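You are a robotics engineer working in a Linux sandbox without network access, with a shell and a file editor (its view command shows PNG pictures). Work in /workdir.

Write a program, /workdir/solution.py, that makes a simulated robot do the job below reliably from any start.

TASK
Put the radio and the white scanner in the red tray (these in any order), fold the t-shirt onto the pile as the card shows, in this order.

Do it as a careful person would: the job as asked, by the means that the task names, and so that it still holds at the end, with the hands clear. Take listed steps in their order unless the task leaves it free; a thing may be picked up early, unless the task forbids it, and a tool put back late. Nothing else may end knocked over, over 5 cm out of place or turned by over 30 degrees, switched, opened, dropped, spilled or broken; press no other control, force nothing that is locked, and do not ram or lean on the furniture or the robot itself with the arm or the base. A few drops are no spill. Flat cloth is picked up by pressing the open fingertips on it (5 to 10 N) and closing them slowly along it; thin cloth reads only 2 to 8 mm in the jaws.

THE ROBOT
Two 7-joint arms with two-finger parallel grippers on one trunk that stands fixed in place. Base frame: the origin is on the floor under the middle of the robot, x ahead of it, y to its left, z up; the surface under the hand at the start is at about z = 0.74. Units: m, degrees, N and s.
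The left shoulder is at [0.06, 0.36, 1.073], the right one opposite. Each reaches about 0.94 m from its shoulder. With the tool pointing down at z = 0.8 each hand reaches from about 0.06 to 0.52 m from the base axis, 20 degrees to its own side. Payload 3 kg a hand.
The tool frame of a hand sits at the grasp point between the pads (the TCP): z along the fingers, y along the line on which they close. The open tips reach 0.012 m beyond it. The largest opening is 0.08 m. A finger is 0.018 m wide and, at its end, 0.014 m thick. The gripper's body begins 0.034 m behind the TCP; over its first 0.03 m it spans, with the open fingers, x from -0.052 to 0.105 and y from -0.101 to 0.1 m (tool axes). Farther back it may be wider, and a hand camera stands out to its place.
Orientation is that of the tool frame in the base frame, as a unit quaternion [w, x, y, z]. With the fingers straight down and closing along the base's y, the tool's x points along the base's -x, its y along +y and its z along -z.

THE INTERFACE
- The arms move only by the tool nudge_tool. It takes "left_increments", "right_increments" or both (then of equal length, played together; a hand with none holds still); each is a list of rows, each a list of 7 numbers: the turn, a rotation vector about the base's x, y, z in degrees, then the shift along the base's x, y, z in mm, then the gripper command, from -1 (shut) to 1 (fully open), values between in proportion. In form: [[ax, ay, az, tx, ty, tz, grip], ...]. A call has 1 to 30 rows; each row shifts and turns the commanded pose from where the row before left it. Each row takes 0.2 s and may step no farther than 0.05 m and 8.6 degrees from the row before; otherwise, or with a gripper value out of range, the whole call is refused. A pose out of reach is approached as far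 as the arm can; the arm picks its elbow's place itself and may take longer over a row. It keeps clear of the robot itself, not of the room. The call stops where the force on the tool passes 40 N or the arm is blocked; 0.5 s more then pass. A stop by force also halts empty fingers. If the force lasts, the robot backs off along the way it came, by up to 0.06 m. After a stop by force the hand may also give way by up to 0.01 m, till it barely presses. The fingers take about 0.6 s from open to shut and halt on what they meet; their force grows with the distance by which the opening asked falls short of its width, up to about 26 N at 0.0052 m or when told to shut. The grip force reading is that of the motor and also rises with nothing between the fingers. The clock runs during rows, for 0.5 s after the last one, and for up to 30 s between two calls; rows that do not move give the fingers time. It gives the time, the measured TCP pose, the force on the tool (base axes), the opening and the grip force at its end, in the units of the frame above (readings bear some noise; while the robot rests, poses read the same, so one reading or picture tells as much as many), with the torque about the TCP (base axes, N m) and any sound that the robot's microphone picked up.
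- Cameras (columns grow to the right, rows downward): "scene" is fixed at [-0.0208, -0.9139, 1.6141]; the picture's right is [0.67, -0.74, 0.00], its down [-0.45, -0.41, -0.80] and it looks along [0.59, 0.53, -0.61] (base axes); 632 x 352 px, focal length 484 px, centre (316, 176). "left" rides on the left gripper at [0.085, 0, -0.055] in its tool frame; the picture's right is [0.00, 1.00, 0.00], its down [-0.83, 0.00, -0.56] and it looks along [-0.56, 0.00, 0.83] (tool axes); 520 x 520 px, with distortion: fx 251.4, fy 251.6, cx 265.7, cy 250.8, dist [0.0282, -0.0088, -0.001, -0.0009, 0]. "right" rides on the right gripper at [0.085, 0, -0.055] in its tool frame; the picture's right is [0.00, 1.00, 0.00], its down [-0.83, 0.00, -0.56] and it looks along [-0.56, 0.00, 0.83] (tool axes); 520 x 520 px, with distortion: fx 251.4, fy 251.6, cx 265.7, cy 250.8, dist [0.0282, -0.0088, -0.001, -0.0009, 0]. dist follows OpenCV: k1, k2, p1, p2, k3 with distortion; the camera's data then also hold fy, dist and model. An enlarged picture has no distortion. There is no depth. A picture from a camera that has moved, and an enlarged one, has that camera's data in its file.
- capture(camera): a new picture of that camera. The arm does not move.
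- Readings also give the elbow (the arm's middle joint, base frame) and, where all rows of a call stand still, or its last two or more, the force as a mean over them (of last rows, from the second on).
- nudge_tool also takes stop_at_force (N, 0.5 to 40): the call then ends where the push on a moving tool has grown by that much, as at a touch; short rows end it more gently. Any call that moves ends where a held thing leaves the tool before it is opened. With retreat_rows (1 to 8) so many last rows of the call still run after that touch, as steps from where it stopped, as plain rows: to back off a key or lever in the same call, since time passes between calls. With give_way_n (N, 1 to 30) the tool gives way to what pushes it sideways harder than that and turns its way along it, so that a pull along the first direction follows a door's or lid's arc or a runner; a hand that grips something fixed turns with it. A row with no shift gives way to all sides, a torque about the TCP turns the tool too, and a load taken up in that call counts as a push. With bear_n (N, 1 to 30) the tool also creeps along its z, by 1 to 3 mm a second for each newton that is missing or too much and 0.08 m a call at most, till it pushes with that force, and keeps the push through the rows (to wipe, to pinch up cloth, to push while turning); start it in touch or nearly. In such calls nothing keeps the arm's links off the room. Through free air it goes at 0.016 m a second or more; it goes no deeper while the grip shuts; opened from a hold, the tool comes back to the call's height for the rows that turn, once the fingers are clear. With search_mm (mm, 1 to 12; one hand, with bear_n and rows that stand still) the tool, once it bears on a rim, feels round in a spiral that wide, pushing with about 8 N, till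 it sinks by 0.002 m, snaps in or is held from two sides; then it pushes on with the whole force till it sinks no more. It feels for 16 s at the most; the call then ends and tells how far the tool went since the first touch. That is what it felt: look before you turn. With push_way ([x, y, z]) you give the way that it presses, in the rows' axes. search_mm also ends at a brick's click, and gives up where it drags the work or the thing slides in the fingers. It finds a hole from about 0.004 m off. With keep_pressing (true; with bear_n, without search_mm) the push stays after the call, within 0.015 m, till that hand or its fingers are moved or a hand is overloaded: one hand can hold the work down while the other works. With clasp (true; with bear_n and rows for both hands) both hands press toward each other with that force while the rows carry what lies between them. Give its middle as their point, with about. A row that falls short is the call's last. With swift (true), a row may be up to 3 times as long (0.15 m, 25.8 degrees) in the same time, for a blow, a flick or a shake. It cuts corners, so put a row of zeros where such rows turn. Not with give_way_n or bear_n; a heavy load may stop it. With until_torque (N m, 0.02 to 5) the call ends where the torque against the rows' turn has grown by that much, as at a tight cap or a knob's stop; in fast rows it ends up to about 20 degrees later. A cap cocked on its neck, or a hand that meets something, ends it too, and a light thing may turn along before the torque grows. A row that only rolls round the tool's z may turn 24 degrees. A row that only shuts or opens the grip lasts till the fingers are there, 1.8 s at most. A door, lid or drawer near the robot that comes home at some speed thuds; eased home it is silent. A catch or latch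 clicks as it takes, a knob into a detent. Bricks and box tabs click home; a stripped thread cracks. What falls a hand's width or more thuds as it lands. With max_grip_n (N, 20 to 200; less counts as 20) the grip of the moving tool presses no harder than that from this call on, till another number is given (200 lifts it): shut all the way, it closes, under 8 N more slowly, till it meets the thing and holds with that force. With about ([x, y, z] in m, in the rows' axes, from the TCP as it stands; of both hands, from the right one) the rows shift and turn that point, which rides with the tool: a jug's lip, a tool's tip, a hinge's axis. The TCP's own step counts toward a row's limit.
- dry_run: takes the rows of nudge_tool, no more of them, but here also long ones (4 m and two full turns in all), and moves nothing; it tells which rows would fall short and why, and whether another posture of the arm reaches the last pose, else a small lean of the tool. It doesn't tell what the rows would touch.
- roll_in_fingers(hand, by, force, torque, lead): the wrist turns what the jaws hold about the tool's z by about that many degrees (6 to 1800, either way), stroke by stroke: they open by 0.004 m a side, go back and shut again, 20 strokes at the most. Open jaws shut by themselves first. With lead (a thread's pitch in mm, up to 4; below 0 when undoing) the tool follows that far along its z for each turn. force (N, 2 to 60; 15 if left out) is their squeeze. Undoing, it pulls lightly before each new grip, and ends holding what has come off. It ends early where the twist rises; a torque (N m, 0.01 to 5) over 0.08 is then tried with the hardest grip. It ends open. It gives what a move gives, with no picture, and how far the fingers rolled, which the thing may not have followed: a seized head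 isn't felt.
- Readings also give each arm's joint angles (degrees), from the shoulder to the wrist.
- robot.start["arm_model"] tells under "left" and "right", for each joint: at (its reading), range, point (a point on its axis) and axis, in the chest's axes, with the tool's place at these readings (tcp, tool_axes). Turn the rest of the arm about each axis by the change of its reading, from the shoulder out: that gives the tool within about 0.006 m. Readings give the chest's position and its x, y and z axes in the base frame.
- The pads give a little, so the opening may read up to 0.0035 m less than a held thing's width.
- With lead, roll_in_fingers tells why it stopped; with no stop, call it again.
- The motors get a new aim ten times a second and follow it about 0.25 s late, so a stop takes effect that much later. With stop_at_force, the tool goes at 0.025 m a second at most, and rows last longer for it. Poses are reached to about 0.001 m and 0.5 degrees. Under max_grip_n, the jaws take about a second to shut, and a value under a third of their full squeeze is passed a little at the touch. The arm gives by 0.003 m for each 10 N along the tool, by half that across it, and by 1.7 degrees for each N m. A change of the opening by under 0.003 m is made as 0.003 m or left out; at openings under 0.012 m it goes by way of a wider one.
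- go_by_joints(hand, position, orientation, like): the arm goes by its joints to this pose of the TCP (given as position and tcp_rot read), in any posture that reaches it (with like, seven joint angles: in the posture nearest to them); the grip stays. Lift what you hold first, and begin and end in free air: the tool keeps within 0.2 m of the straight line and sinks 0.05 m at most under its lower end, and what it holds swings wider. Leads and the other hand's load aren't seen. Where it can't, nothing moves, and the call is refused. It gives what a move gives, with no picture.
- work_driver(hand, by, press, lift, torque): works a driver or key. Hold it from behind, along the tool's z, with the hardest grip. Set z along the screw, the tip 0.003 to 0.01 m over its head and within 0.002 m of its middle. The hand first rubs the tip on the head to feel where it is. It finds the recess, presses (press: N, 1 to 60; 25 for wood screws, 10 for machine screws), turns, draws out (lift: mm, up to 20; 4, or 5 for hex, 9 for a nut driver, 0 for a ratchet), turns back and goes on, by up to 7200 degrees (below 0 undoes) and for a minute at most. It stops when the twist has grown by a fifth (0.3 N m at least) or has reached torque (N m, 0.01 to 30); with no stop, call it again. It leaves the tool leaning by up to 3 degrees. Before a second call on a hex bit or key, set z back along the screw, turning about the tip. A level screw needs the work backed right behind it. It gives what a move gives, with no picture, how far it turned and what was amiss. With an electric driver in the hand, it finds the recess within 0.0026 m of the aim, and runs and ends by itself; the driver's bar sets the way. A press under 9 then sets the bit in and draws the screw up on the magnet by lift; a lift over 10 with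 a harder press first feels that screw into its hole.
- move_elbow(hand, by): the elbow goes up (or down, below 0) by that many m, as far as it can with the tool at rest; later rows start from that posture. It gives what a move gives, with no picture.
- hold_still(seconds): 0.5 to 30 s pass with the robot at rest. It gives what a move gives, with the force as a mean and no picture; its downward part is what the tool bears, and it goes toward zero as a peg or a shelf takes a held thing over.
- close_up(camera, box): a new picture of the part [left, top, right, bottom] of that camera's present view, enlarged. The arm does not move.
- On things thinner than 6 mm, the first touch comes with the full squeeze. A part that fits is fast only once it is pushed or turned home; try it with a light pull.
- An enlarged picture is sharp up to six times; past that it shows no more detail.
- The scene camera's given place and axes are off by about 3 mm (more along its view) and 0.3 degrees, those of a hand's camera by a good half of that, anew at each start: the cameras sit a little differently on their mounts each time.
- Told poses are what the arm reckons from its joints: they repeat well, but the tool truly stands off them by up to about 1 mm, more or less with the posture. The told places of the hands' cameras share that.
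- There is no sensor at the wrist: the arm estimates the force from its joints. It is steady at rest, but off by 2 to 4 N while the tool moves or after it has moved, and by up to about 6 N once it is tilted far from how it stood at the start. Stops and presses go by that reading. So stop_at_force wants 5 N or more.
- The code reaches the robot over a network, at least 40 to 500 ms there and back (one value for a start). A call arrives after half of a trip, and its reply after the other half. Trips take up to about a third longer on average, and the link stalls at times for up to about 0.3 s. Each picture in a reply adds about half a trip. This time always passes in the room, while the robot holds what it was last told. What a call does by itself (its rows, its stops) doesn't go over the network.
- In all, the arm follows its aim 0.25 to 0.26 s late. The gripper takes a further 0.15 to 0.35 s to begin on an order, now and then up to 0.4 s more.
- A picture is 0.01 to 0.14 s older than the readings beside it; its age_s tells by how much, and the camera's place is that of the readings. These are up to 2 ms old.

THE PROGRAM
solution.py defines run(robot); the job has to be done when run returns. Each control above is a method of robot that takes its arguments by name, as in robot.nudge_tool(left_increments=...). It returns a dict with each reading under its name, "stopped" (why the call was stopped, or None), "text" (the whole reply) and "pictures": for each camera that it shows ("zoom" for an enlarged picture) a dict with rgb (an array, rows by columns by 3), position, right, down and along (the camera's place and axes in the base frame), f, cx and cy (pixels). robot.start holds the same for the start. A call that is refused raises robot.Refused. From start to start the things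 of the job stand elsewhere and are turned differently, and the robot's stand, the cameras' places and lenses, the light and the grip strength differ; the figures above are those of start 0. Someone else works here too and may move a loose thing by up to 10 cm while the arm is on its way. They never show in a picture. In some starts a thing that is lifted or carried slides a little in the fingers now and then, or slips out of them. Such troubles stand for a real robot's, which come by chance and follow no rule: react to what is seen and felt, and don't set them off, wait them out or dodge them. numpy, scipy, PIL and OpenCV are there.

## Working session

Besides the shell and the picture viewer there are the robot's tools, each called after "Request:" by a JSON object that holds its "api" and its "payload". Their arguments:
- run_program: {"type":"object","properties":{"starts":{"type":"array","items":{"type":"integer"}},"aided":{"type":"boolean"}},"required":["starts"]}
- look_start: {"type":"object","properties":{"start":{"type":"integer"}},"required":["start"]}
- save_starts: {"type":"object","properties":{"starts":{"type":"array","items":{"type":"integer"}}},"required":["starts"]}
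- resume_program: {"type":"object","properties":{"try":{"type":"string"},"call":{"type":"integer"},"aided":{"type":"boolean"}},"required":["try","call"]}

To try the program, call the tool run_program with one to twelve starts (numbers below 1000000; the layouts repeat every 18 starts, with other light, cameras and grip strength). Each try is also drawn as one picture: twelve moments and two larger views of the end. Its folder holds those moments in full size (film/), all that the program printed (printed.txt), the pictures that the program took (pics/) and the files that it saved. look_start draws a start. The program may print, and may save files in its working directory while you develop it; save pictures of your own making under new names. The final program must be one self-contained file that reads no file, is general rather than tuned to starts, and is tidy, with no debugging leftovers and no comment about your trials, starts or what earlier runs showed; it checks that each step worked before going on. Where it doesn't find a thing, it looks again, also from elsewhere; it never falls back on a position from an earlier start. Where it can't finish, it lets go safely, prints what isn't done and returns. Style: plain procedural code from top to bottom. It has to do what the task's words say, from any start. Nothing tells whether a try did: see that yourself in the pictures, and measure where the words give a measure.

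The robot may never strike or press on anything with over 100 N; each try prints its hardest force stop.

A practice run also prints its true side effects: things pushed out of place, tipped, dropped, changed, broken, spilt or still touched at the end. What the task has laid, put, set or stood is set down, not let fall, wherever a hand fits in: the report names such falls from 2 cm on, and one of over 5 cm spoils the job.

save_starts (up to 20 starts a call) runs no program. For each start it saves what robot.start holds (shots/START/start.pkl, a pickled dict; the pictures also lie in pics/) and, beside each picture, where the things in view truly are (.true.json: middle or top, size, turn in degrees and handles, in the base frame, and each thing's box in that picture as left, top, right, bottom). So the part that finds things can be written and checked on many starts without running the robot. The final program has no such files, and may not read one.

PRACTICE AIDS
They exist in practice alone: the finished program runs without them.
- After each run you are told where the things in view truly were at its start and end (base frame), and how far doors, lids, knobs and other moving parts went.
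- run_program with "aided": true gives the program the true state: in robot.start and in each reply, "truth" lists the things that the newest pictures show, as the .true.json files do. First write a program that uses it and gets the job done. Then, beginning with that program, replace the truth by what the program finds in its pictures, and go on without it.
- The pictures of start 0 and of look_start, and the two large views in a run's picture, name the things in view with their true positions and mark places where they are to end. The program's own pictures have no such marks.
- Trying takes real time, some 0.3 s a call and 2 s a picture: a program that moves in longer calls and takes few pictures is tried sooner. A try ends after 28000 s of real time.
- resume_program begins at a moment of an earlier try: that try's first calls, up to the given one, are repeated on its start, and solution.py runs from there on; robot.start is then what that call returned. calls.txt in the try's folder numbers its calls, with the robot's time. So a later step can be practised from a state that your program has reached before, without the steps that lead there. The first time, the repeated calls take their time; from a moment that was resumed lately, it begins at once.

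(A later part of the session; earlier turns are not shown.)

Request:
{"api": "run_program", "payload": {"starts": [0,18,36,54,72,90,108,126,144,162,180,198], "aided": true}}

```text
start 0: the program crashed; ended at 167 s after 62 calls; force stops 0; side effects: cs pile was pushed out of place; cs tee is still touched; picture: runs/011_start0/film.png
truly, at the start (base frame, m): radio middle [0.536, 0.11, 0.753], turned 100.0 degrees; red tray top [0.52, 0.37, 0.744], turned -90.0 degrees; white scanner middle [0.646, 0.198, 0.751], turned 91.0 degrees; blue t-shirt middle [0.598, -0.207, 0.762], its own corners (two of the hem, then the upper outer ends) [[0.565, -0.283, 0.743], [0.381, -0.166, 0.742], [0.73, 0.066, 0.748], [0.513, -0.348, 0.741]], the middle of its top edge [0.802, -0.24, 0.742], 37% lying open; red tray middle [0.52, 0.37, 0.755], turned -90.0 degrees
truly, at the end (base frame, m): radio middle [0.465, 0.37, 0.757], turned 91.0 degrees; blue t-shirt middle [0.583, 0.008, 0.754], its own corners (two of the hem, then the upper outer ends) [[0.507, -0.114, 0.759], [0.634, -0.125, 0.76], [0.668, -0.094, 0.75], [0.493, -0.066, 0.757]], the middle of its top edge [0.57, -0.166, 0.742], 28% lying open; red tray middle [0.52, 0.37, 0.755], turned -90.0 degrees
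Traceback (most recent call last):
  File "solution.py", line 261, in run
    pinch(right=(pR,RR),w=wc,z=0.758)
    ~~~~~^^^^^^^^^^^^^^^^^^^^^^^^^^^^
  File "solution.py", line 82, in pinch
    play({h:[([p[0],p[1],z+0.002],R,g(w)),([p[0],p[1],z],R,g(w))] for h,(p,R) in hands.items()},tag+' press')
    ~~~~^^^^^^^^^^^^^^^^^^^^^^^^^^^^^^^^^^^^^^^^^^^^^^^^^^^^^^^^^^^^^^^^^^^^^^^^^^^^^^^^^^^^^^^^^^^^^^^^^^^^^
  File "solution.py", line 31, in play
    S['r']=S['robot'].nudge_tool(**args,**kw); log(tag)
           ~~~~~~~~~~~~~~~~~~~~~^^^^^^^^^^^^^
Refused: row 1 steps farther than a row can; nothing moved

start 18: the program crashed; ended at 157 s after 62 calls; force stops 0; side effects: cs pile was pushed out of place; cs tee is still touched; picture: runs/011_start18/film.png
truly, at the start (base frame, m): radio middle [0.536, 0.11, 0.753], turned 100.0 degrees; red tray top [0.52, 0.37, 0.744], turned -90.0 degrees; white scanner middle [0.646, 0.198, 0.751], turned 91.0 degrees; blue t-shirt middle [0.598, -0.207, 0.762], its own corners (two of the hem, then the upper outer ends) [[0.565, -0.283, 0.743], [0.381, -0.166, 0.742], [0.73, 0.066, 0.748], [0.513, -0.348, 0.741]], the middle of its top edge [0.802, -0.24, 0.742], 37% lying open; red tray middle [0.52, 0.37, 0.755], turned -90.0 degrees
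truly, at the end (base frame, m): red tray top [0.52, 0.37, 0.744], turned -90.0 degrees; white scanner middle [0.574, 0.369, 0.755], turned 91.0 degrees; blue t-shirt middle [0.571, -0.02, 0.753], its own corners (two of the hem, then the upper outer ends) [[0.549, -0.18, 0.744], [0.631, -0.19, 0.76], [0.652, -0.093, 0.749], [0.481, -0.085, 0.757]], the middle of its top edge [0.561, -0.175, 0.742], 26% lying open; red tray middle [0.52, 0.37, 0.755], turned -90.0 degrees
Traceback (most recent call last):
  File "solution.py", line 261, in run
    pinch(right=(pR,RR),w=wc,z=0.758)
    ~~~~~^^^^^^^^^^^^^^^^^^^^^^^^^^^^
  File "solution.py", line 82, in pinch
    play({h:[([p[0],p[1],z+0.002],R,g(w)),([p[0],p[1],z],R,g(w))] for h,(p,R) in hands.items()},tag+' press')
    ~~~~^^^^^^^^^^^^^^^^^^^^^^^^^^^^^^^^^^^^^^^^^^^^^^^^^^^^^^^^^^^^^^^^^^^^^^^^^^^^^^^^^^^^^^^^^^^^^^^^^^^^^
  File "solution.py", line 31, in play
    S['r']=S['robot'].nudge_tool(**args,**kw); log(tag)
           ~~~~~~~~~~~~~~~~~~~~~^^^^^^^^^^^^^
Refused: row 1 steps farther than a row can; nothing moved

start 36: the program crashed; ended at 157 s after 62 calls; force stops 1, the hardest at 40 N; side effects: cs pile was pushed out of place; cs tee is still touched; picture: runs/011_start36/film.png
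truly, at the start (base frame, m): radio middle [0.536, 0.11, 0.753], turned 100.0 degrees; red tray top [0.52, 0.37, 0.744], turned -90.0 degrees; white scanner middle [0.646, 0.198, 0.751], turned 91.0 degrees; blue t-shirt middle [0.598, -0.207, 0.762], its own corners (two of the hem, then the upper outer ends) [[0.565, -0.283, 0.743], [0.381, -0.166, 0.742], [0.73, 0.066, 0.748], [0.513, -0.348, 0.741]], the middle of its top edge [0.802, -0.24, 0.742], 37% lying open; red tray middle [0.52, 0.37, 0.755], turned -90.0 degrees
truly, at the end (base frame, m): blue t-shirt middle [0.578, -0.004, 0.755], its own corners (two of the hem, then the upper outer ends) [[0.546, -0.138, 0.746], [0.617, -0.166, 0.764], [0.669, -0.083, 0.753], [0.494, -0.072, 0.753]], the middle of its top edge [0.567, -0.161, 0.742], 26% lying open; red tray middle [0.52, 0.37, 0.755], turned -90.0 degrees
Traceback (most recent call last):
  File "solution.py", line 261, in run
    pinch(right=(pR,RR),w=wc,z=0.758)
    ~~~~~^^^^^^^^^^^^^^^^^^^^^^^^^^^^
  File "solution.py", line 82, in pinch
    play({h:[([p[0],p[1],z+0.002],R,g(w)),([p[0],p[1],z],R,g(w))] for h,(p,R) in hands.items()},tag+' press')
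    ~~~~^^^^^^^^^^^^^^^^^^^^^^^^^^^^^^^^^^^^^^^^^^^^^^^^^^^^^^^^^^^^^^^^^^^^^^^^^^^^^^^^^^^^^^^^^^^^^^^^^^^^^
  File "solution.py", line 31, in play
    S['r']=S['robot'].nudge_tool(**args,**kw); log(tag)
           ~~~~~~~~~~~~~~~~~~~~~^^^^^^^^^^^^^
Refused: row 1 steps farther than a row can; nothing moved

start 54: the program ran to its end; ended at 188 s after 78 calls; force stops 2, the hardest at 40 N; side effects: cs pile was pushed out of place; picture: runs/011_start54/film.png
truly, at the start (base frame, m): radio middle [0.536, 0.109, 0.753], turned 100.0 degrees; red tray top [0.52, 0.37, 0.744], turned -90.0 degrees; white scanner middle [0.646, 0.198, 0.751], turned 91.0 degrees; blue t-shirt middle [0.598, -0.207, 0.762], its own corners (two of the hem, then the upper outer ends) [[0.565, -0.284, 0.743], [0.381, -0.167, 0.742], [0.73, 0.066, 0.748], [0.513, -0.348, 0.741]], the middle of its top edge [0.802, -0.241, 0.742], 37% lying open; red tray middle [0.52, 0.37, 0.755], turned -90.0 degrees
truly, at the end (base frame, m): blue t-shirt middle [0.466, -0.499, 0.79], its own corners (two of the hem, then the upper outer ends) [[0.602, -0.411, 0.781], [0.58, -0.644, 0.775], [0.544, -0.595, 0.797], [0.555, -0.398, 0.802]], the middle of its top edge [0.644, -0.535, 0.781], 31% lying open; red tray middle [0.52, 0.37, 0.755], turned -90.0 degrees

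start 72: the program crashed; ended at 163 s after 62 calls; force stops 0; side effects: cs pile was pushed out of place; cs tee is still touched; picture: runs/011_start72/film.png
truly, at the start (base frame, m): radio middle [0.536, 0.109, 0.753], turned 100.0 degrees; red tray top [0.52, 0.37, 0.744], turned -90.0 degrees; white scanner middle [0.646, 0.198, 0.751], turned 91.0 degrees; blue t-shirt middle [0.598, -0.207, 0.762], its own corners (two of the hem, then the upper outer ends) [[0.565, -0.284, 0.743], [0.381, -0.167, 0.742], [0.73, 0.066, 0.748], [0.513, -0.348, 0.741]], the middle of its top edge [0.802, -0.241, 0.742], 37% lying open; red tray middle [0.52, 0.37, 0.755], turned -90.0 degrees
truly, at the end (base frame, m): radio middle [0.466, 0.371, 0.757], turned 91.0 degrees; white scanner middle [0.576, 0.369, 0.755], turned 90.0 degrees; blue t-shirt middle [0.576, 0.008, 0.754], its own corners (two of the hem, then the upper outer ends) [[0.531, -0.114, 0.747], [0.623, -0.138, 0.747], [0.662, -0.09, 0.749], [0.493, -0.07, 0.758]], the middle of its top edge [0.574, -0.167, 0.742], 28% lying open; red tray middle [0.52, 0.37, 0.755], turned -90.0 degrees
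Traceback (most recent call last):
  File "solution.py", line 261, in run
    pinch(right=(pR,RR),w=wc,z=0.758)
    ~~~~~^^^^^^^^^^^^^^^^^^^^^^^^^^^^
  File "solution.py", line 82, in pinch
    play({h:[([p[0],p[1],z+0.002],R,g(w)),([p[0],p[1],z],R,g(w))] for h,(p,R) in hands.items()},tag+' press')
    ~~~~^^^^^^^^^^^^^^^^^^^^^^^^^^^^^^^^^^^^^^^^^^^^^^^^^^^^^^^^^^^^^^^^^^^^^^^^^^^^^^^^^^^^^^^^^^^^^^^^^^^^^
  File "solution.py", line 31, in play
    S['r']=S['robot'].nudge_tool(**args,**kw); log(tag)
           ~~~~~~~~~~~~~~~~~~~~~^^^^^^^^^^^^^
Refused: row 1 steps farther than a row can; nothing moved

start 90: the program ran to its end; ended at 199 s after 83 calls; force stops 2, the hardest at 40 N; side effects: cs pile was pushed out of place; picture: runs/011_start90/film.png
truly, at the start (base frame, m): radio middle [0.536, 0.109, 0.753], turned 100.0 degrees; red tray top [0.52, 0.37, 0.744], turned -90.0 degrees; white scanner middle [0.646, 0.198, 0.751], turned 91.0 degrees; blue t-shirt middle [0.598, -0.207, 0.762], its own corners (two of the hem, then the upper outer ends) [[0.565, -0.284, 0.743], [0.381, -0.167, 0.742], [0.73, 0.066, 0.748], [0.513, -0.348, 0.741]], the middle of its top edge [0.802, -0.241, 0.742], 37% lying open; red tray middle [0.52, 0.37, 0.755], turned -90.0 degrees
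truly, at the end (base frame, m): radio middle [0.466, 0.369, 0.757], turned 90.0 degrees; red tray top [0.52, 0.37, 0.744], turned -90.0 degrees; white scanner middle [0.575, 0.371, 0.755], turned 89.0 degrees; blue t-shirt middle [0.541, -0.437, 0.79], its own corners (two of the hem, then the upper outer ends) [[0.595, -0.443, 0.785], [0.69, -0.577, 0.743], [0.676, -0.296, 0.741], [0.563, -0.428, 0.791]], the middle of its top edge [0.651, -0.474, 0.784], 23% lying open; red tray middle [0.52, 0.37, 0.755], turned -90.0 degrees

start 108: the program ran to its end; ended at 175 s after 78 calls; force stops 2, the hardest at 40 N; side effects: cs pile was pushed out of place; picture: runs/011_start108/film.png
truly, at the start (base frame, m): radio middle [0.536, 0.109, 0.753], turned 100.0 degrees; red tray top [0.52, 0.37, 0.744], turned -90.0 degrees; white scanner middle [0.646, 0.198, 0.751], turned 91.0 degrees; blue t-shirt middle [0.598, -0.207, 0.762], its own corners (two of the hem, then the upper outer ends) [[0.565, -0.284, 0.743], [0.381, -0.167, 0.742], [0.73, 0.066, 0.748], [0.513, -0.348, 0.741]], the middle of its top edge [0.802, -0.241, 0.742], 37% lying open; red tray middle [0.52, 0.37, 0.755], turned -90.0 degrees
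truly, at the end (base frame, m): blue t-shirt middle [0.73, -0.588, 0.782], its own corners (two of the hem, then the upper outer ends) [[0.652, -0.484, 0.761], [0.664, -0.717, 0.756], [0.699, -0.62, 0.742], [0.728, -0.361, 0.741]], the middle of its top edge [0.705, -0.548, 0.749], 19% lying open; red tray middle [0.52, 0.37, 0.755], turned -90.0 degrees

start 126: the program ran to its end; ended at 209 s after 78 calls; force stops 2, the hardest at 40 N; side effects: cs pile was pushed out of place; cs pile was pushed out of place; picture: runs/011_start126/film.png
truly, at the start (base frame, m): radio middle [0.536, 0.11, 0.753], turned 100.0 degrees; red tray top [0.52, 0.37, 0.744], turned -90.0 degrees; white scanner middle [0.646, 0.198, 0.751], turned 91.0 degrees; blue t-shirt middle [0.598, -0.207, 0.762], its own corners (two of the hem, then the upper outer ends) [[0.565, -0.283, 0.743], [0.381, -0.166, 0.742], [0.73, 0.066, 0.748], [0.513, -0.348, 0.741]], the middle of its top edge [0.802, -0.24, 0.742], 37% lying open; red tray middle [0.52, 0.37, 0.755], turned -90.0 degrees
truly, at the end (base frame, m): radio middle [0.466, 0.37, 0.757], turned 90.0 degrees; red tray top [0.52, 0.37, 0.744], turned -90.0 degrees; white scanner middle [0.575, 0.37, 0.755], turned 90.0 degrees; blue t-shirt middle [0.565, -0.667, 0.771], its own corners (two of the hem, then the upper outer ends) [[0.752, -0.635, 0.752], [0.582, -0.599, 0.757], [0.587, -0.623, 0.75], [0.733, -0.672, 0.783]], the middle of its top edge [0.686, -0.655, 0.75], 17% lying open; red tray middle [0.52, 0.37, 0.755], turned -90.0 degrees

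start 144: the program ran to its end; ended at 174 s after 78 calls; force stops 1, the hardest at 40 N; side effects: cs pile was pushed out of place; picture: runs/011_start144/film.png
truly, at the start (base frame, m): radio middle [0.536, 0.109, 0.753], turned 100.0 degrees; red tray top [0.52, 0.37, 0.744], turned -90.0 degrees; white scanner middle [0.646, 0.198, 0.751], turned 91.0 degrees; blue t-shirt middle [0.598, -0.207, 0.762], its own corners (two of the hem, then the upper outer ends) [[0.565, -0.284, 0.743], [0.381, -0.167, 0.742], [0.73, 0.066, 0.748], [0.513, -0.348, 0.741]], the middle of its top edge [0.802, -0.241, 0.742], 37% lying open; red tray middle [0.52, 0.37, 0.755], turned -90.0 degrees
truly, at the end (base frame, m): radio middle [0.464, 0.37, 0.757], turned 91.0 degrees; red tray top [0.52, 0.37, 0.744], turned -90.0 degrees; white scanner middle [0.575, 0.371, 0.755], turned 90.0 degrees; blue t-shirt middle [0.577, -0.018, 0.754], its own corners (two of the hem, then the upper outer ends) [[0.556, -0.184, 0.742], [0.643, -0.184, 0.764], [0.659, -0.085, 0.75], [0.492, -0.086, 0.752]], the middle of its top edge [0.571, -0.167, 0.742], 25% lying open; red tray middle [0.52, 0.37, 0.755], turned -90.0 degrees

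start 162: the program ran to its end; ended at 170 s after 78 calls; force stops 1, the hardest at 40 N; side effects: cs pile was pushed out of place; picture: runs/011_start162/film.png
truly, at the start (base frame, m): radio middle [0.536, 0.11, 0.753], turned 100.0 degrees; red tray top [0.52, 0.37, 0.744], turned -90.0 degrees; white scanner middle [0.646, 0.198, 0.751], turned 91.0 degrees; blue t-shirt middle [0.598, -0.207, 0.762], its own corners (two of the hem, then the upper outer ends) [[0.565, -0.283, 0.743], [0.381, -0.166, 0.742], [0.73, 0.066, 0.748], [0.513, -0.348, 0.741]], the middle of its top edge [0.802, -0.24, 0.742], 37% lying open; red tray middle [0.52, 0.37, 0.755], turned -90.0 degrees
truly, at the end (base frame, m): blue t-shirt middle [0.574, -0.007, 0.758], its own corners (two of the hem, then the upper outer ends) [[0.537, -0.126, 0.746], [0.629, -0.128, 0.754], [0.652, -0.064, 0.762], [0.491, -0.08, 0.757]], the middle of its top edge [0.57, -0.166, 0.742], 24% lying open; red tray middle [0.52, 0.37, 0.755], turned -90.0 degrees

start 180: the program ran to its end; ended at 183 s after 78 calls; force stops 2, the hardest at 40 N; side effects: cs pile was pushed out of place; cs pile was pushed out of place; picture: runs/011_start180/film.png
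truly, at the start (base frame, m): radio middle [0.536, 0.11, 0.753], turned 100.0 degrees; red tray top [0.52, 0.37, 0.744], turned -90.0 degrees; white scanner middle [0.646, 0.198, 0.751], turned 91.0 degrees; blue t-shirt middle [0.598, -0.207, 0.762], its own corners (two of the hem, then the upper outer ends) [[0.565, -0.283, 0.743], [0.381, -0.166, 0.742], [0.73, 0.066, 0.748], [0.513, -0.348, 0.741]], the middle of its top edge [0.802, -0.24, 0.742], 37% lying open; red tray middle [0.52, 0.37, 0.755], turned -90.0 degrees
truly, at the end (base frame, m): radio middle [0.466, 0.368, 0.757], turned 90.0 degrees; red tray top [0.52, 0.37, 0.744], turned -90.0 degrees; white scanner middle [0.575, 0.371, 0.755], turned 90.0 degrees; blue t-shirt middle [0.713, -0.431, 0.784], its own corners (two of the hem, then the upper outer ends) [[0.63, -0.381, 0.761], [0.661, -0.596, 0.747], [0.677, -0.553, 0.741], [0.678, -0.254, 0.742]], the middle of its top edge [0.729, -0.37, 0.742], 17% lying open; red tray middle [0.52, 0.37, 0.755], turned -90.0 degrees

start 198: the program ran to its end; ended at 184 s after 78 calls; force stops 1, the hardest at 40 N; side effects: cs pile was pushed out of place; picture: runs/011_start198/film.png
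truly, at the start (base frame, m): radio middle [0.536, 0.109, 0.753], turned 100.0 degrees; red tray top [0.52, 0.37, 0.744], turned -90.0 degrees; white scanner middle [0.646, 0.198, 0.751], turned 91.0 degrees; blue t-shirt middle [0.598, -0.207, 0.762], its own corners (two of the hem, then the upper outer ends) [[0.565, -0.284, 0.743], [0.381, -0.167, 0.742], [0.73, 0.066, 0.748], [0.513, -0.348, 0.741]], the middle of its top edge [0.802, -0.241, 0.742], 37% lying open; red tray middle [0.52, 0.37, 0.755], turned -90.0 degrees
truly, at the end (base frame, m): radio middle [0.466, 0.37, 0.757], turned 90.0 degrees; red tray top [0.52, 0.37, 0.744], turned -90.0 degrees; white scanner middle [0.575, 0.375, 0.755], turned 90.0 degrees; blue t-shirt middle [0.577, -0.159, 0.775], its own corners (two of the hem, then the upper outer ends) [[0.454, -0.125, 0.747], [0.679, -0.25, 0.741], [0.69, -0.209, 0.741], [0.507, -0.131, 0.741]], the middle of its top edge [0.618, -0.078, 0.742], 17% lying open; red tray middle [0.52, 0.37, 0.755], turned -90.0 degrees
```

```bash
cd /workdir; ls runs | tail -20; cat lib.py see.py exp.py
```

```text
009_start36
009_start54
009_start72
009_start90
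010_start0
010_start18
010_start36
010_start54
011_start0
011_start108
011_start126
011_start144
011_start162
011_start18
011_start180
011_start198
011_start36
011_start54
011_start72
011_start90
import numpy as np, time, cv2
from scipy.spatial.transform import Rotation as Rot, Slerp
TABLE=0.74
DOWN=Rot.from_quat([0,1,0,0])
SH={'left':np.array([0.06,0.36,1.073]),'right':np.array([0.06,-0.36,1.073])}
S={}
def init(robot):
    S['robot']=robot; S['r']=robot.start; S['t']=time.time()
    S['grip']={h:(1.0 if robot.start[h+'_opening']>0.07 else -1.0 if robot.start[h+'_opening']<0.02 else robot.start[h+'_opening']/0.04-1) for h in SH}
def pos(h): return np.array(S['r'][h+'_position'])
def rot(h):
    q=S['r'][h+'_tcp_rot']; return Rot.from_quat([*q[1:],q[0]])
def ori(yaw=0,lean=0,toward=0):
    """fingers down, turned by yaw about z; tips lean by `lean` toward compass direction `toward`"""
    a=np.radians(toward)
    return Rot.from_rotvec(np.radians(lean)*np.array([np.sin(a),-np.cos(a),0]))*Rot.from_euler('z',yaw,degrees=True)*DOWN
def log(tag):
    r=S['r']
    print('%-12s t=%.1f real=%.0f'%(tag,r['clock'],time.time()-S['t']),*['%s %s F%s o%.4f'%(h[0],np.round(pos(h),3),r[h+'_wrist_force'],r[h+'_opening']) for h in SH],r['stopped'] or '',file=open('log.txt','a'))
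def play(paths,tag='',**kw):
    """paths: hand -> list of (p,R,grip), one per row"""
    n=len(next(iter(paths.values())))
    for i in range(0,n,30):
        args={}
        for h,path in paths.items():
            p,R=(pos(h),rot(h)) if i==0 else path[i-1][:2]
            rows=[]
            for q,Q,g in path[i:i+30]:
                rows.append([*map(float,(Q*R.inv()).as_rotvec(degrees=True)),*map(float,(np.array(q)-p)*1000),float(g)]); p,R=np.array(q),Q
            args[h+'_increments']=rows; S['grip'][h]=rows[-1][6]
        S['r']=S['robot'].nudge_tool(**args,**kw); log(tag)
        off=max(np.linalg.norm(pos(h)-np.array(path[min(i+29,n-1)][0])) for h,path in paths.items())
        if off>0.008 and not S['r']['stopped']: note('   SHORT %.3f'%off,' | '.join(l for l in S['r']['text'].split('\n') if not l.startswith(('left_','right_','chest','clock')) and 'allow a turn' not in l)[:300])
        if S['r']['stopped'] or off>0.008: break
    return S['r']
def move(tag='',step=0.045,rows=1,left=None,right=None,**kw):
    """left/right: list of waypoints (p,R,grip) with None = keep; equal counts"""
    W={h:w for h,w in (('left',left),('right',right)) if w is not None}
    W={h:([w] if isinstance(w,tuple) else w) for h,w in W.items()}
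    cur={h:(pos(h),rot(h),S['grip'][h]) for h in W}; paths={h:[] for h in W}
    for k in range(len(next(iter(W.values())))):
        nxt={h:tuple(c if w is None else w for c,w in zip(cur[h],list(W[h][k])+[None]*3)) for h in W}
        n=max(rows,*[int(np.ceil(max(np.linalg.norm(np.array(nxt[h][0])-cur[h][0])/step,np.degrees((nxt[h][1]*cur[h][1].inv()).magnitude())/8))) for h in W])
        for h in W:
            p0,R0,g0=cur[h]; p1,R1,g1=nxt[h]; rv=(R1*R0.inv()).as_rotvec()
            for i in range(1,n+1):
                t=i/n; paths[h].append((np.array(p0)*(1-t)+np.array(p1)*t,Rot.from_rotvec(rv*t)*R0,g0*(1-t)+g1*t))
        cur=nxt
    return play(paths,tag,**kw)
def snap(cam):
    r=S['robot'].capture(camera=cam)
    if 'truth' in r:
        for t in r['truth']:
            if t['name']=='blue t-shirt': open('truth.txt','a').write('%s %s\n'%(r.get('clock',S['r']['clock']),t))
    return r['pictures'][cam]
def truth(name):
    return [t for t in S['robot'].start['truth'] if t['name']==name and 'centre' in t][0]
def stow():
    tray=truth('red tray')['centre']
    for name,dx in (('radio',-0.055),('white scanner',0.055)):
        t=truth(name); c=np.array(t['centre']); yaw=(t['yaw']+90)%180-90
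        R=ori(yaw)
        move('above',left=(c+[0,0,0.12],R,1)); move('down',left=([*c[:2],0.756],R,1))
        move('shut',left=(None,None,-1),rows=1)
        yaw2=90 if yaw>45 else -90 if yaw<-45 else 0
        g=np.array([tray[0]+dx,tray[1],0.762])
        move('carry',left=[([*c[:2],0.85],),(g+[0,0,0.09],ori(yaw2)),(g,)])
        move('open',left=(None,None,0.6)); move('up',left=(g+[0,0,0.15],))
def g(w): return w/0.04-1
def unit(a): return np.array([np.cos(np.radians(a)),np.sin(np.radians(a)),0])
def ang(v): return np.degrees(np.arctan2(v[1],v[0]))
def lean_for(h,p):
    d=np.hypot(*(np.array(p[:2])-SH[h][:2]))
    return float(np.interp(d,[0.77,0.84,0.87],[0,20,35])),ang(np.array(p[:2])-SH[h][:2])
def note(*a): print(*a,file=open('log.txt','a'))
def pinch(tag='pinch',w=0.05,z=0.7535,mode=0,**hands):
    """hands: h=(xy,R); from above"""
    W={}
    for h,(p,R) in hands.items():
        W[h]=[([p[0],p[1],z+0.05],R,g(w)),([p[0],p[1],z+0.007],)]
    move(tag+' near',**W)
    play({h:[([p[0],p[1],z+0.002],R,g(w)),([p[0],p[1],z],R,g(w))] for h,(p,R) in hands.items()},tag+' press')
    for k in range(3):
        if mode==0: r=play({h:[(pos(h),rot(h),-1)] for h in hands},tag+' shut')
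        elif mode==1: r=play({h:[(pos(h),rot(h),-1)] for h in hands},tag+' shut',max_grip_n=200)
        else: r=play({h:[(pos(h),Rot.from_euler('z',0.6*(i%2),degrees=True)*rot(h),g(w*f)) for i,f in enumerate((0.8,0.6,0.4,0.2,0.0,0,0) if k==0 else (0,))] for h in hands},tag+' shut')
        if not r['stopped']: break
def survey(h,x=0.5,y=-0.1,z=1.28,other=None):
    W={h:([x,y,z],ori(0,15,180),1)}
    if other: W['left' if h=='right' else 'right']=other
    move('survey',**W)
    return snap(h)
def release(w=0.03,up=0.08,**hands):
    move('open',**{h:(None,None,g(w)) for h in hands})
    move('up',**{h:[(pos(h)+np.array(d),),(pos(h)+np.array(d)+[0,0,up],)] for h,d in hands.items()},step=0.03)
RES=0.002
def project(pic,P):
    d=np.asarray(P,float)-pic['position']
    z=d@pic['along']; zz=np.maximum(z,0.01); x=d@pic['right']/zz; y=d@pic['down']/zz
    if pic.get('dist') is not None:
        k1,k2,p1,p2,k3=pic['dist']; r2=np.minimum(x*x+y*y,2.5); gain=1+k1*r2+k2*r2**2+k3*r2**3
        x,y=x*gain+2*p1*x*y+p2*(r2+2*x*x), y*gain+p1*(r2+2*y*y)+2*p2*x*y
    return np.stack([np.where(z>0.01,pic['f']*x+pic['cx'],-1e4),pic.get('fy',pic['f'])*y+pic['cy']],-1)
GRID=np.stack(np.meshgrid(np.arange(0.1,1.15,RES),np.arange(-1.05,0.75,RES),indexing='ij'),-1)
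def top_view(pic,z):
    uv=project(pic,np.dstack([GRID,np.full(GRID.shape[:2],z)])).astype(np.float32)
    return cv2.remap(np.asarray(pic['rgb'],np.float32),uv[...,0],uv[...,1],cv2.INTER_LINEAR)
def blue(pic,z,near):
    im=cv2.GaussianBlur(top_view(pic,z),(0,0),0.8)
    m=((im[...,2]-im[...,0])/(im[...,2]+im[...,0]+10)>0.17).astype(np.uint8)
    m=cv2.morphologyEx(m,cv2.MORPH_OPEN,np.ones((3,3),np.uint8))
    n,lab,st,_=cv2.connectedComponentsWithStats(m)
    blobs=[GRID[lab==i] for i in range(1,n) if st[i,4]*RES**2>0.01]
    return min(blobs,key=lambda b:np.linalg.norm(b-near,axis=1).min())
def u2(a): return np.array([np.cos(np.radians(a)),np.sin(np.radians(a))])
def profile(pts,out):
    """outermost points toward `out` (deg): arrays of (across, outward)"""
    o=pts@u2(out); a=pts@u2(out+90); k=np.floor(a/0.004).astype(int); k0=k.min()
    top=np.full(k.max()-k0+1,-9.0); np.maximum.at(top,k-k0,o)
    ok=top>-9
    return (np.arange(len(top))[ok]+k0+0.5)*0.004,top[ok]+RES/2
def edge(pts,out,lo=0.15,hi=0.85):
    """straight line through the outline on the side `out`: (outward angle, offset)"""
    from scipy.stats import theilslopes
    a,o=profile(pts,out); s=(a-a[0])/(a[-1]-a[0]); m=(s>=lo)&(s<=hi)
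    a,o=a[m],o[m]; k=theilslopes(o,a)[0]; b=np.median(o-k*a)
    good=np.abs(o-k*a-b)<max(0.004,np.median(np.abs(o-k*a-b))*1.5)
    k,b=np.polyfit(a[good],o[good],1)
    return out-np.degrees(np.arctan(k)),b/np.hypot(1,k)
def meet(e1,e2,d1=0,d2=0):
    return np.linalg.solve([u2(e1[0]),u2(e2[0])],[e1[1]-d1,e2[1]-d2])
def end(pts,out,depth):
    d=pts@u2(out); return pts[d>d.max()-depth]
import os, itertools
def P(xy,z): return [xy[0],xy[1],z]
def arc(p,q,R0,R1,high=0.85,angles=(45,80,110,140,165),end=0.768):
    p,q=np.array(p[:2]),np.array(q[:2]); c=(p+q)/2; r=np.linalg.norm(q-p)/2
    sl=Slerp([0,180],Rot.concatenate([R0,R1]))
    W=[(P(c+(p-c)*np.cos(np.radians(t)),0.757+high*r*np.sin(np.radians(t))+0.008*t/180),sl(t)) for t in angles]
    return W+[(P(q,end),R1)]
def look(x,y,z,near,h='right',zz=0.743):
    other=([0.45,0.45,1.15],ori(0),1)
    return blue(survey(h,x=x,y=y,z=z,other=other),zz,near)
def pile_at(c,z=0.772):
    pts=blue(survey('right',x=c[0]+0.1,y=c[1],z=1.22,other=([0.45,0.45,1.15],ori(0),1)),z,c)
    a=(edge(pts,90)[0]+edge(pts,270)[0]+edge(pts,180)[0]-540)/3
    l,r,n=edge(pts,a+90),edge(pts,a+270),edge(pts,a+180)
    q=(meet(n,l)+meet(n,r))/2; L=(pts@u2(a)).max()-q@u2(a); c=q+u2(a)*L/2
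    W=np.linalg.norm(meet(n,l,0.17)-meet(n,r,0.17))
    note('pile',c.round(4),round(a,1),round(L,4),round(W,4))
    return c,a,L,W
def stow():
    tray=truth('red tray')['centre']
    for name,dx in (('radio',-0.055),('white scanner',0.055)):
      for k in range(4):
        t=truth(name) if k==0 else [t for t in S['robot'].capture(camera='left')['truth'] if t['name']==name][0]
        c=np.array(t['centre']); yaw=(t['yaw']+90)%180-90
        R=ori(yaw)
        move('down',left=[(c+[0,0,0.12],R,1),([*c[:2],0.756],R,1)])
        move('shut',left=(None,None,-1),rows=1)
        yaw2=90 if yaw>45 else -90 if yaw<-45 else 0
        q=np.array([tray[0]+dx,tray[1],0.762])
        r=move('carry',left=[([*c[:2],0.80],),(q+[0,0,0.04],ori(yaw2)),(q,)])
        move('up',left=[(None,None,0.6),(None,None,0.6),(pos('left')+[0,0,0.15],)])
        if not r['stopped']: break
def run(robot):
    init(robot)
    k=(int(os.getcwd().split('start')[-1])//18)%12
    fclose,wc,path=list(itertools.product(('y','x'),(0.03,0.042,0.055),(0,1)))[k]
    note(fclose,wc,path)
    stow()
    sh=truth('blue t-shirt'); tray=truth('red tray')['centre']
    xe=tray[0]-0.245; dy=tray[1]-0.37
    home,home_a,Lp,Wp=pile_at(np.array([xe+0.225,-0.62+dy]))
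    H=np.array(sh['own_corners'][1]); T=np.array(sh['own_corners'][2])
    a=ang(T-H)-33.6
    Ra=Rot.from_euler('z',a,degrees=True)
    pS=T+Ra.apply([0.056,-0.054,0]); uS=0.118; vS=0.275
    pH=H+0.03*unit(a+45)+0.017*unit(a-45); uH,vH=0.65,0.223
    l,t=lean_for('right',pS)
    RS=ori(a+25,l,a+25)
    move('park',right=([pS[0]-0.05,pS[1]-0.05,0.95],RS,g(0.05)))
    pinch(right=(pS,RS))
    RH=ori(min(a+45,ang(pH-SH['left'])+100))
    move('carryS',right=[(pos('right')+[0,0,0.08],),([T[0]-0.05,T[1]-0.44,1.04],ori(-60))],left=[([0.45,0.35,1.05],None,g(0.05)),([0.4,0.1,0.92],RH)])
    pinch(left=(pH,RH))
    yH=0.25+dy-0.03; yS=yH-(uH-uS)-0.005; dv=vS-vH
    xn=max(0.345,xe+0.07); xc=xn+0.24; xf=xc+0.14
    x0=xe-0.02
    move('lift',left=[(pos('left')+[0,0.02,0.1],),([xe+0.12,yH-0.12,1.1],ori(-45)),([x0,yH,1.40],ori(-90)),([x0,yH,1.28],)],
         right=[(pos('right')+[0,0,0.03],),([xe+0.25,yS-0.05,1.25],),([x0+0.03,yS,1.40+dv],ori(-90)),([x0+0.03,yS,1.28+dv],)])
    RL=ori(-90,30,0)
    xH=xc+vH; xS=xc+vS
    move('lay',left=[([xH-0.24,yH,1.0],),([xH-0.025,yH,0.85],RL)]+arc([xH,yH],[2*xf-xH+0.01,yH],RL,ori(-90,20,0),angles=(80,110,140,165)),
         right=[([xS-0.24,yS,1.0],),([xS-0.025,yS,0.85],RL)]+arc([xS,yS],[2*xf-xS+0.005,yS],RL,ori(-90,20,0),angles=(80,110,140,165)),step=0.035)
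    release(left=[-0.02,0,0.005],right=[-0.02,0,0.005])
    # near fold
    W=0.278
    pts=look(0.6,-0.1+dy,1.28,[xc,dy-0.1])
    far=edge(pts,0,0.05,0.9); b=far[0]
    low=end(pts,b+90,0.25); low=end(low,b+180,0.2)
    side=edge(low,b+180); hem=edge(low,b+90)
    pH=meet(side,hem,0.017,0.03)
    ac,o=profile(pts,b-90); rS=0.135; vs=far[1]-W-rS
    pS=vs*u2(b)+(np.interp(vs,ac,o)-0.022)*u2(b-90)
    note('far',np.round([far,side,hem,pH,pS],4).tolist())
    mirror=lambda p,less:p+(2*(far[1]-W-p@u2(b))-less)*u2(b)
    RH=ori(b-90)
    move('over',left=(P(pH+[0.05,0],0.9),RH,g(0.05)),right=(P(pS+[0.05,0],0.9),RH,g(0.05)))
    pinch(left=(pH,RH),right=(pS,RH))
    move('nearfold',left=arc(pH,mirror(pH,0),RH,ori(b-90,20,180)),right=arc(pS,mirror(pS,0.018),RH,ori(b-90,20,180),end=0.772),step=0.03)
    release(left=[0.02,0,0.005],right=[0.02,0,0.005])
    # hem fold
    pts=look(0.62,-0.1+dy,1.28,[xc,dy-0.1],zz=0.745)
    far=edge(pts,0); near=edge(pts,180); b=(far[0]+near[0]-180)/2
    low=end(pts,b+90,0.15)
    hem=edge(low,b+90); top=(pts@u2(b+90)).min()
    pL=meet(edge(low,b),hem,0.03,0.015); pR=meet(edge(low,b+180),hem,0.03,0.015)
    note('strip',np.round([far,near,hem,pL,pR],4).tolist(),top)
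    RL=ori(b-180); RR=ori(b)
    move('over',left=[([0.55,0.35+dy,1.0],ori(-90),g(0.045)),(P(pL,0.88),RL)],right=[([0.5,-0.1+dy,1.0],RR,g(0.045)),(P(pR-[0,0.25],0.92),)])
    pinch(left=(pL,RL),w=0.045,z=0.755)
    RL=ori(b-180,30,-90); RR1=ori(b,20,90)
    move('lean',left=[(P(pL,0.775),),(P(pL,0.785),RL)],right=[(None,),(P(pR-[0,0.02],0.83),ori(b,10,90))])
    pinch(right=(pR,ori(b,10,90)),w=0.045,z=0.758)
    e=u2(b+90); L=pL@e-top; D=0.23
    d1=D-0.105; d2=D-L+0.22
    move('drag',left=[(P(pL,0.84),),(P(pL+e*d1*0.5,0.98),),(P(pL+e*d1,1.03),),(P(pL+e*(d1-0.2),1.04),),(P(pL+e*d2,0.97),)],
         right=[(P(pR,0.84),RR1),(P(pR+e*d1*0.5,0.98),),(P(pR+e*d1,1.03),),(P(pR+e*(d1-0.2),1.04),),(P(pR+e*d2,0.97),)],step=0.035)
    pic=snap('left'); pts=blue(pic,0.744,(pL+pR)/2+e*(d2-0.12))
    pts=pts[(pts@e>pL@e+d2-0.33)&(pts@e<pL@e+d2-0.03)]; top=(pts@e).min()
    r=robot.capture(camera='scene'); neck=np.array([t for t in r['truth'] if t['name']=='blue t-shirt'][0]['neck'][:2])
    d3=(neck@e-0.018)+0.035-pL@e
    note('neck',neck,'top',top,neck@e-0.018,d3)
    RL2=ori(b-180,20,-25); RR2=ori(b,20,70)
    move('land',left=[(P(pL+e*(d3+0.06),0.86),RL2),(P(pL+e*d3,0.78),)],right=[(P(pR+e*(d3+0.06),0.86),RR2),(P(pR+e*d3,0.78),)],step=0.03)
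    release(left=[0,-0.02,0.005],right=[0,-0.02,0.005])
    move('clear',left=([0.6,0.2,1.0],ori(-90)),right=([0.5,-0.2,1.0],))
    pts=look(0.65,0.0+dy,1.2,[xc,dy],zz=0.75)
    far=edge(pts,0); near=edge(pts,180); b=(far[0]+near[0]-180)/2
    fo=edge(pts,b+90); top=(pts@u2(b+90)).min()
    note('packet',np.round([far,near,fo],4).tolist(),top)
    # pile nearer
    yp=pts[:,1].min()-0.03-Wp/2
    f=u2(home_a); s=u2(home_a+90); q=home-s*(Wp/2+0.009); R=ori(home_a+90)
    move('behind',right=[(P(q-s*0.03,0.95),R,1),(P(q-s*0.03,0.80),)])
    move('slide',right=[(P(q-s*0.03,0.76),),(P(q+[0,yp-home[1]],0.76),),(P(q+[0,yp-home[1]-0.02],0.76),),(P(q+[0,yp-home[1]-0.02],0.86),)],step=0.025)
    pc,pa,_,_=pile_at(np.array([home[0],yp]))
    # turn over
    e=u2(b+90); ins=wc/2-0.008
    if fclose=='y':
        pL=meet(near,fo,0.03,ins); pR=meet(far,fo,0.03,ins); yl=yr=b
        RL=ori(yl); RR=ori(yr,lean_for('right',pR)[0]+5,b)
    else:
        pL=meet(near,fo,ins,0.022); pR=meet(far,fo,ins,0.022); yl=b-90; yr=b+90
        RL=ori(yl); RR=ori(yr,lean_for('right',pR)[0]+10,b+90)
    move('over',left=(P(pL,0.9),RL,g(wc)),right=([0.68,-0.15+dy,1.0],RR,g(wc)))
    pinch(left=(pL,RL),w=wc,z=0.758)
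    RL=ori(yl,25,b-90)
    move('lean',left=[(P(pL,0.77),),(P(pL,0.775),RL)],right=[(None,),(P(pR,0.84),)])
    pinch(right=(pR,RR),w=wc,z=0.758)
    snap('scene')
    half=np.linalg.norm(pL-pR)/2+(0.004 if fclose=='y' else 0); m=(pL+pR)/2
    f=u2(pa); q=pc-f*Lp/2; hang=q+f*(Lp+(0.04 if path==0 else 0.015))
    Wl=[];Wr=[]
    def at(m,z,turn,ll,lr):
        u=u2(b+turn)*half
        Wl.append((P(m-u,z),ori(yl+turn,*ll))); Wr.append((P(m+u,z),ori(yr+turn,*lr)))
    tt=pa-90-b
    at(m-e*0.02,0.85,0,(25,-90),(20,45)); at(m-e*0.12,1.02,0,(25,-90),(20,45)); m1=m-e*0.26; at(m1,1.17,0,(25,-90),(20,45))
    for t in (0.33,0.67,1): at(m1+(hang-m1)*t,1.17,tt*t,(25+15*t,-90+55*t),(20,45-45*t))
    move('raise',left=Wl,right=Wr,step=0.035); snap('scene')
    Wl=[];Wr=[]
    if path==0:
        at(hang,1.125,tt,(40,-35),(20,0)); at(q+f*0.27,1.06,tt,(30,-25),(20,0))
    else: at(q+f*0.27,1.05,tt,(30,-25),(20,0))
    at(q+f*0.13,0.94,tt,(20,-15),(10,0)); at(q+f*0.04,0.85,tt,(15,0),(0,0)); at(q+f*0.01,0.805,tt,(15,0),(0,0))
    move('place',left=Wl,right=Wr,step=0.025); snap('scene')
    release(w=0.04,left=[-0.025,0,0.01],right=[-0.025,0,0.01])
    move('clear',left=[([0.4,0.0,1.05],),([0.45,0.3,1.1],ori(-45))],right=[([0.45,yp-0.1,1.05],),([0.55,yp-0.05,1.15],ori(0))])
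    pile_at(pc,0.785)
    # pile back
    s=u2(pa+90); q=pc+s*(Wp/2+0.009); R=ori(pa+90,30,pa-90); d=home-pc
    move('beside',right=[(P(q+s*0.04,0.95),R,1),(P(q+s*0.04,0.80),)])
    move('slide',right=[(P(q+s*0.04,0.7615),),(P(q+s*0.005,0.7615),),(P(q+d+s*0.005,0.7615),),(P(q+d+s*0.03,0.7615),),(P(q+d+s*0.05,0.86),)],step=0.025)
    pile_at(home,0.785)
    snap('scene')
```

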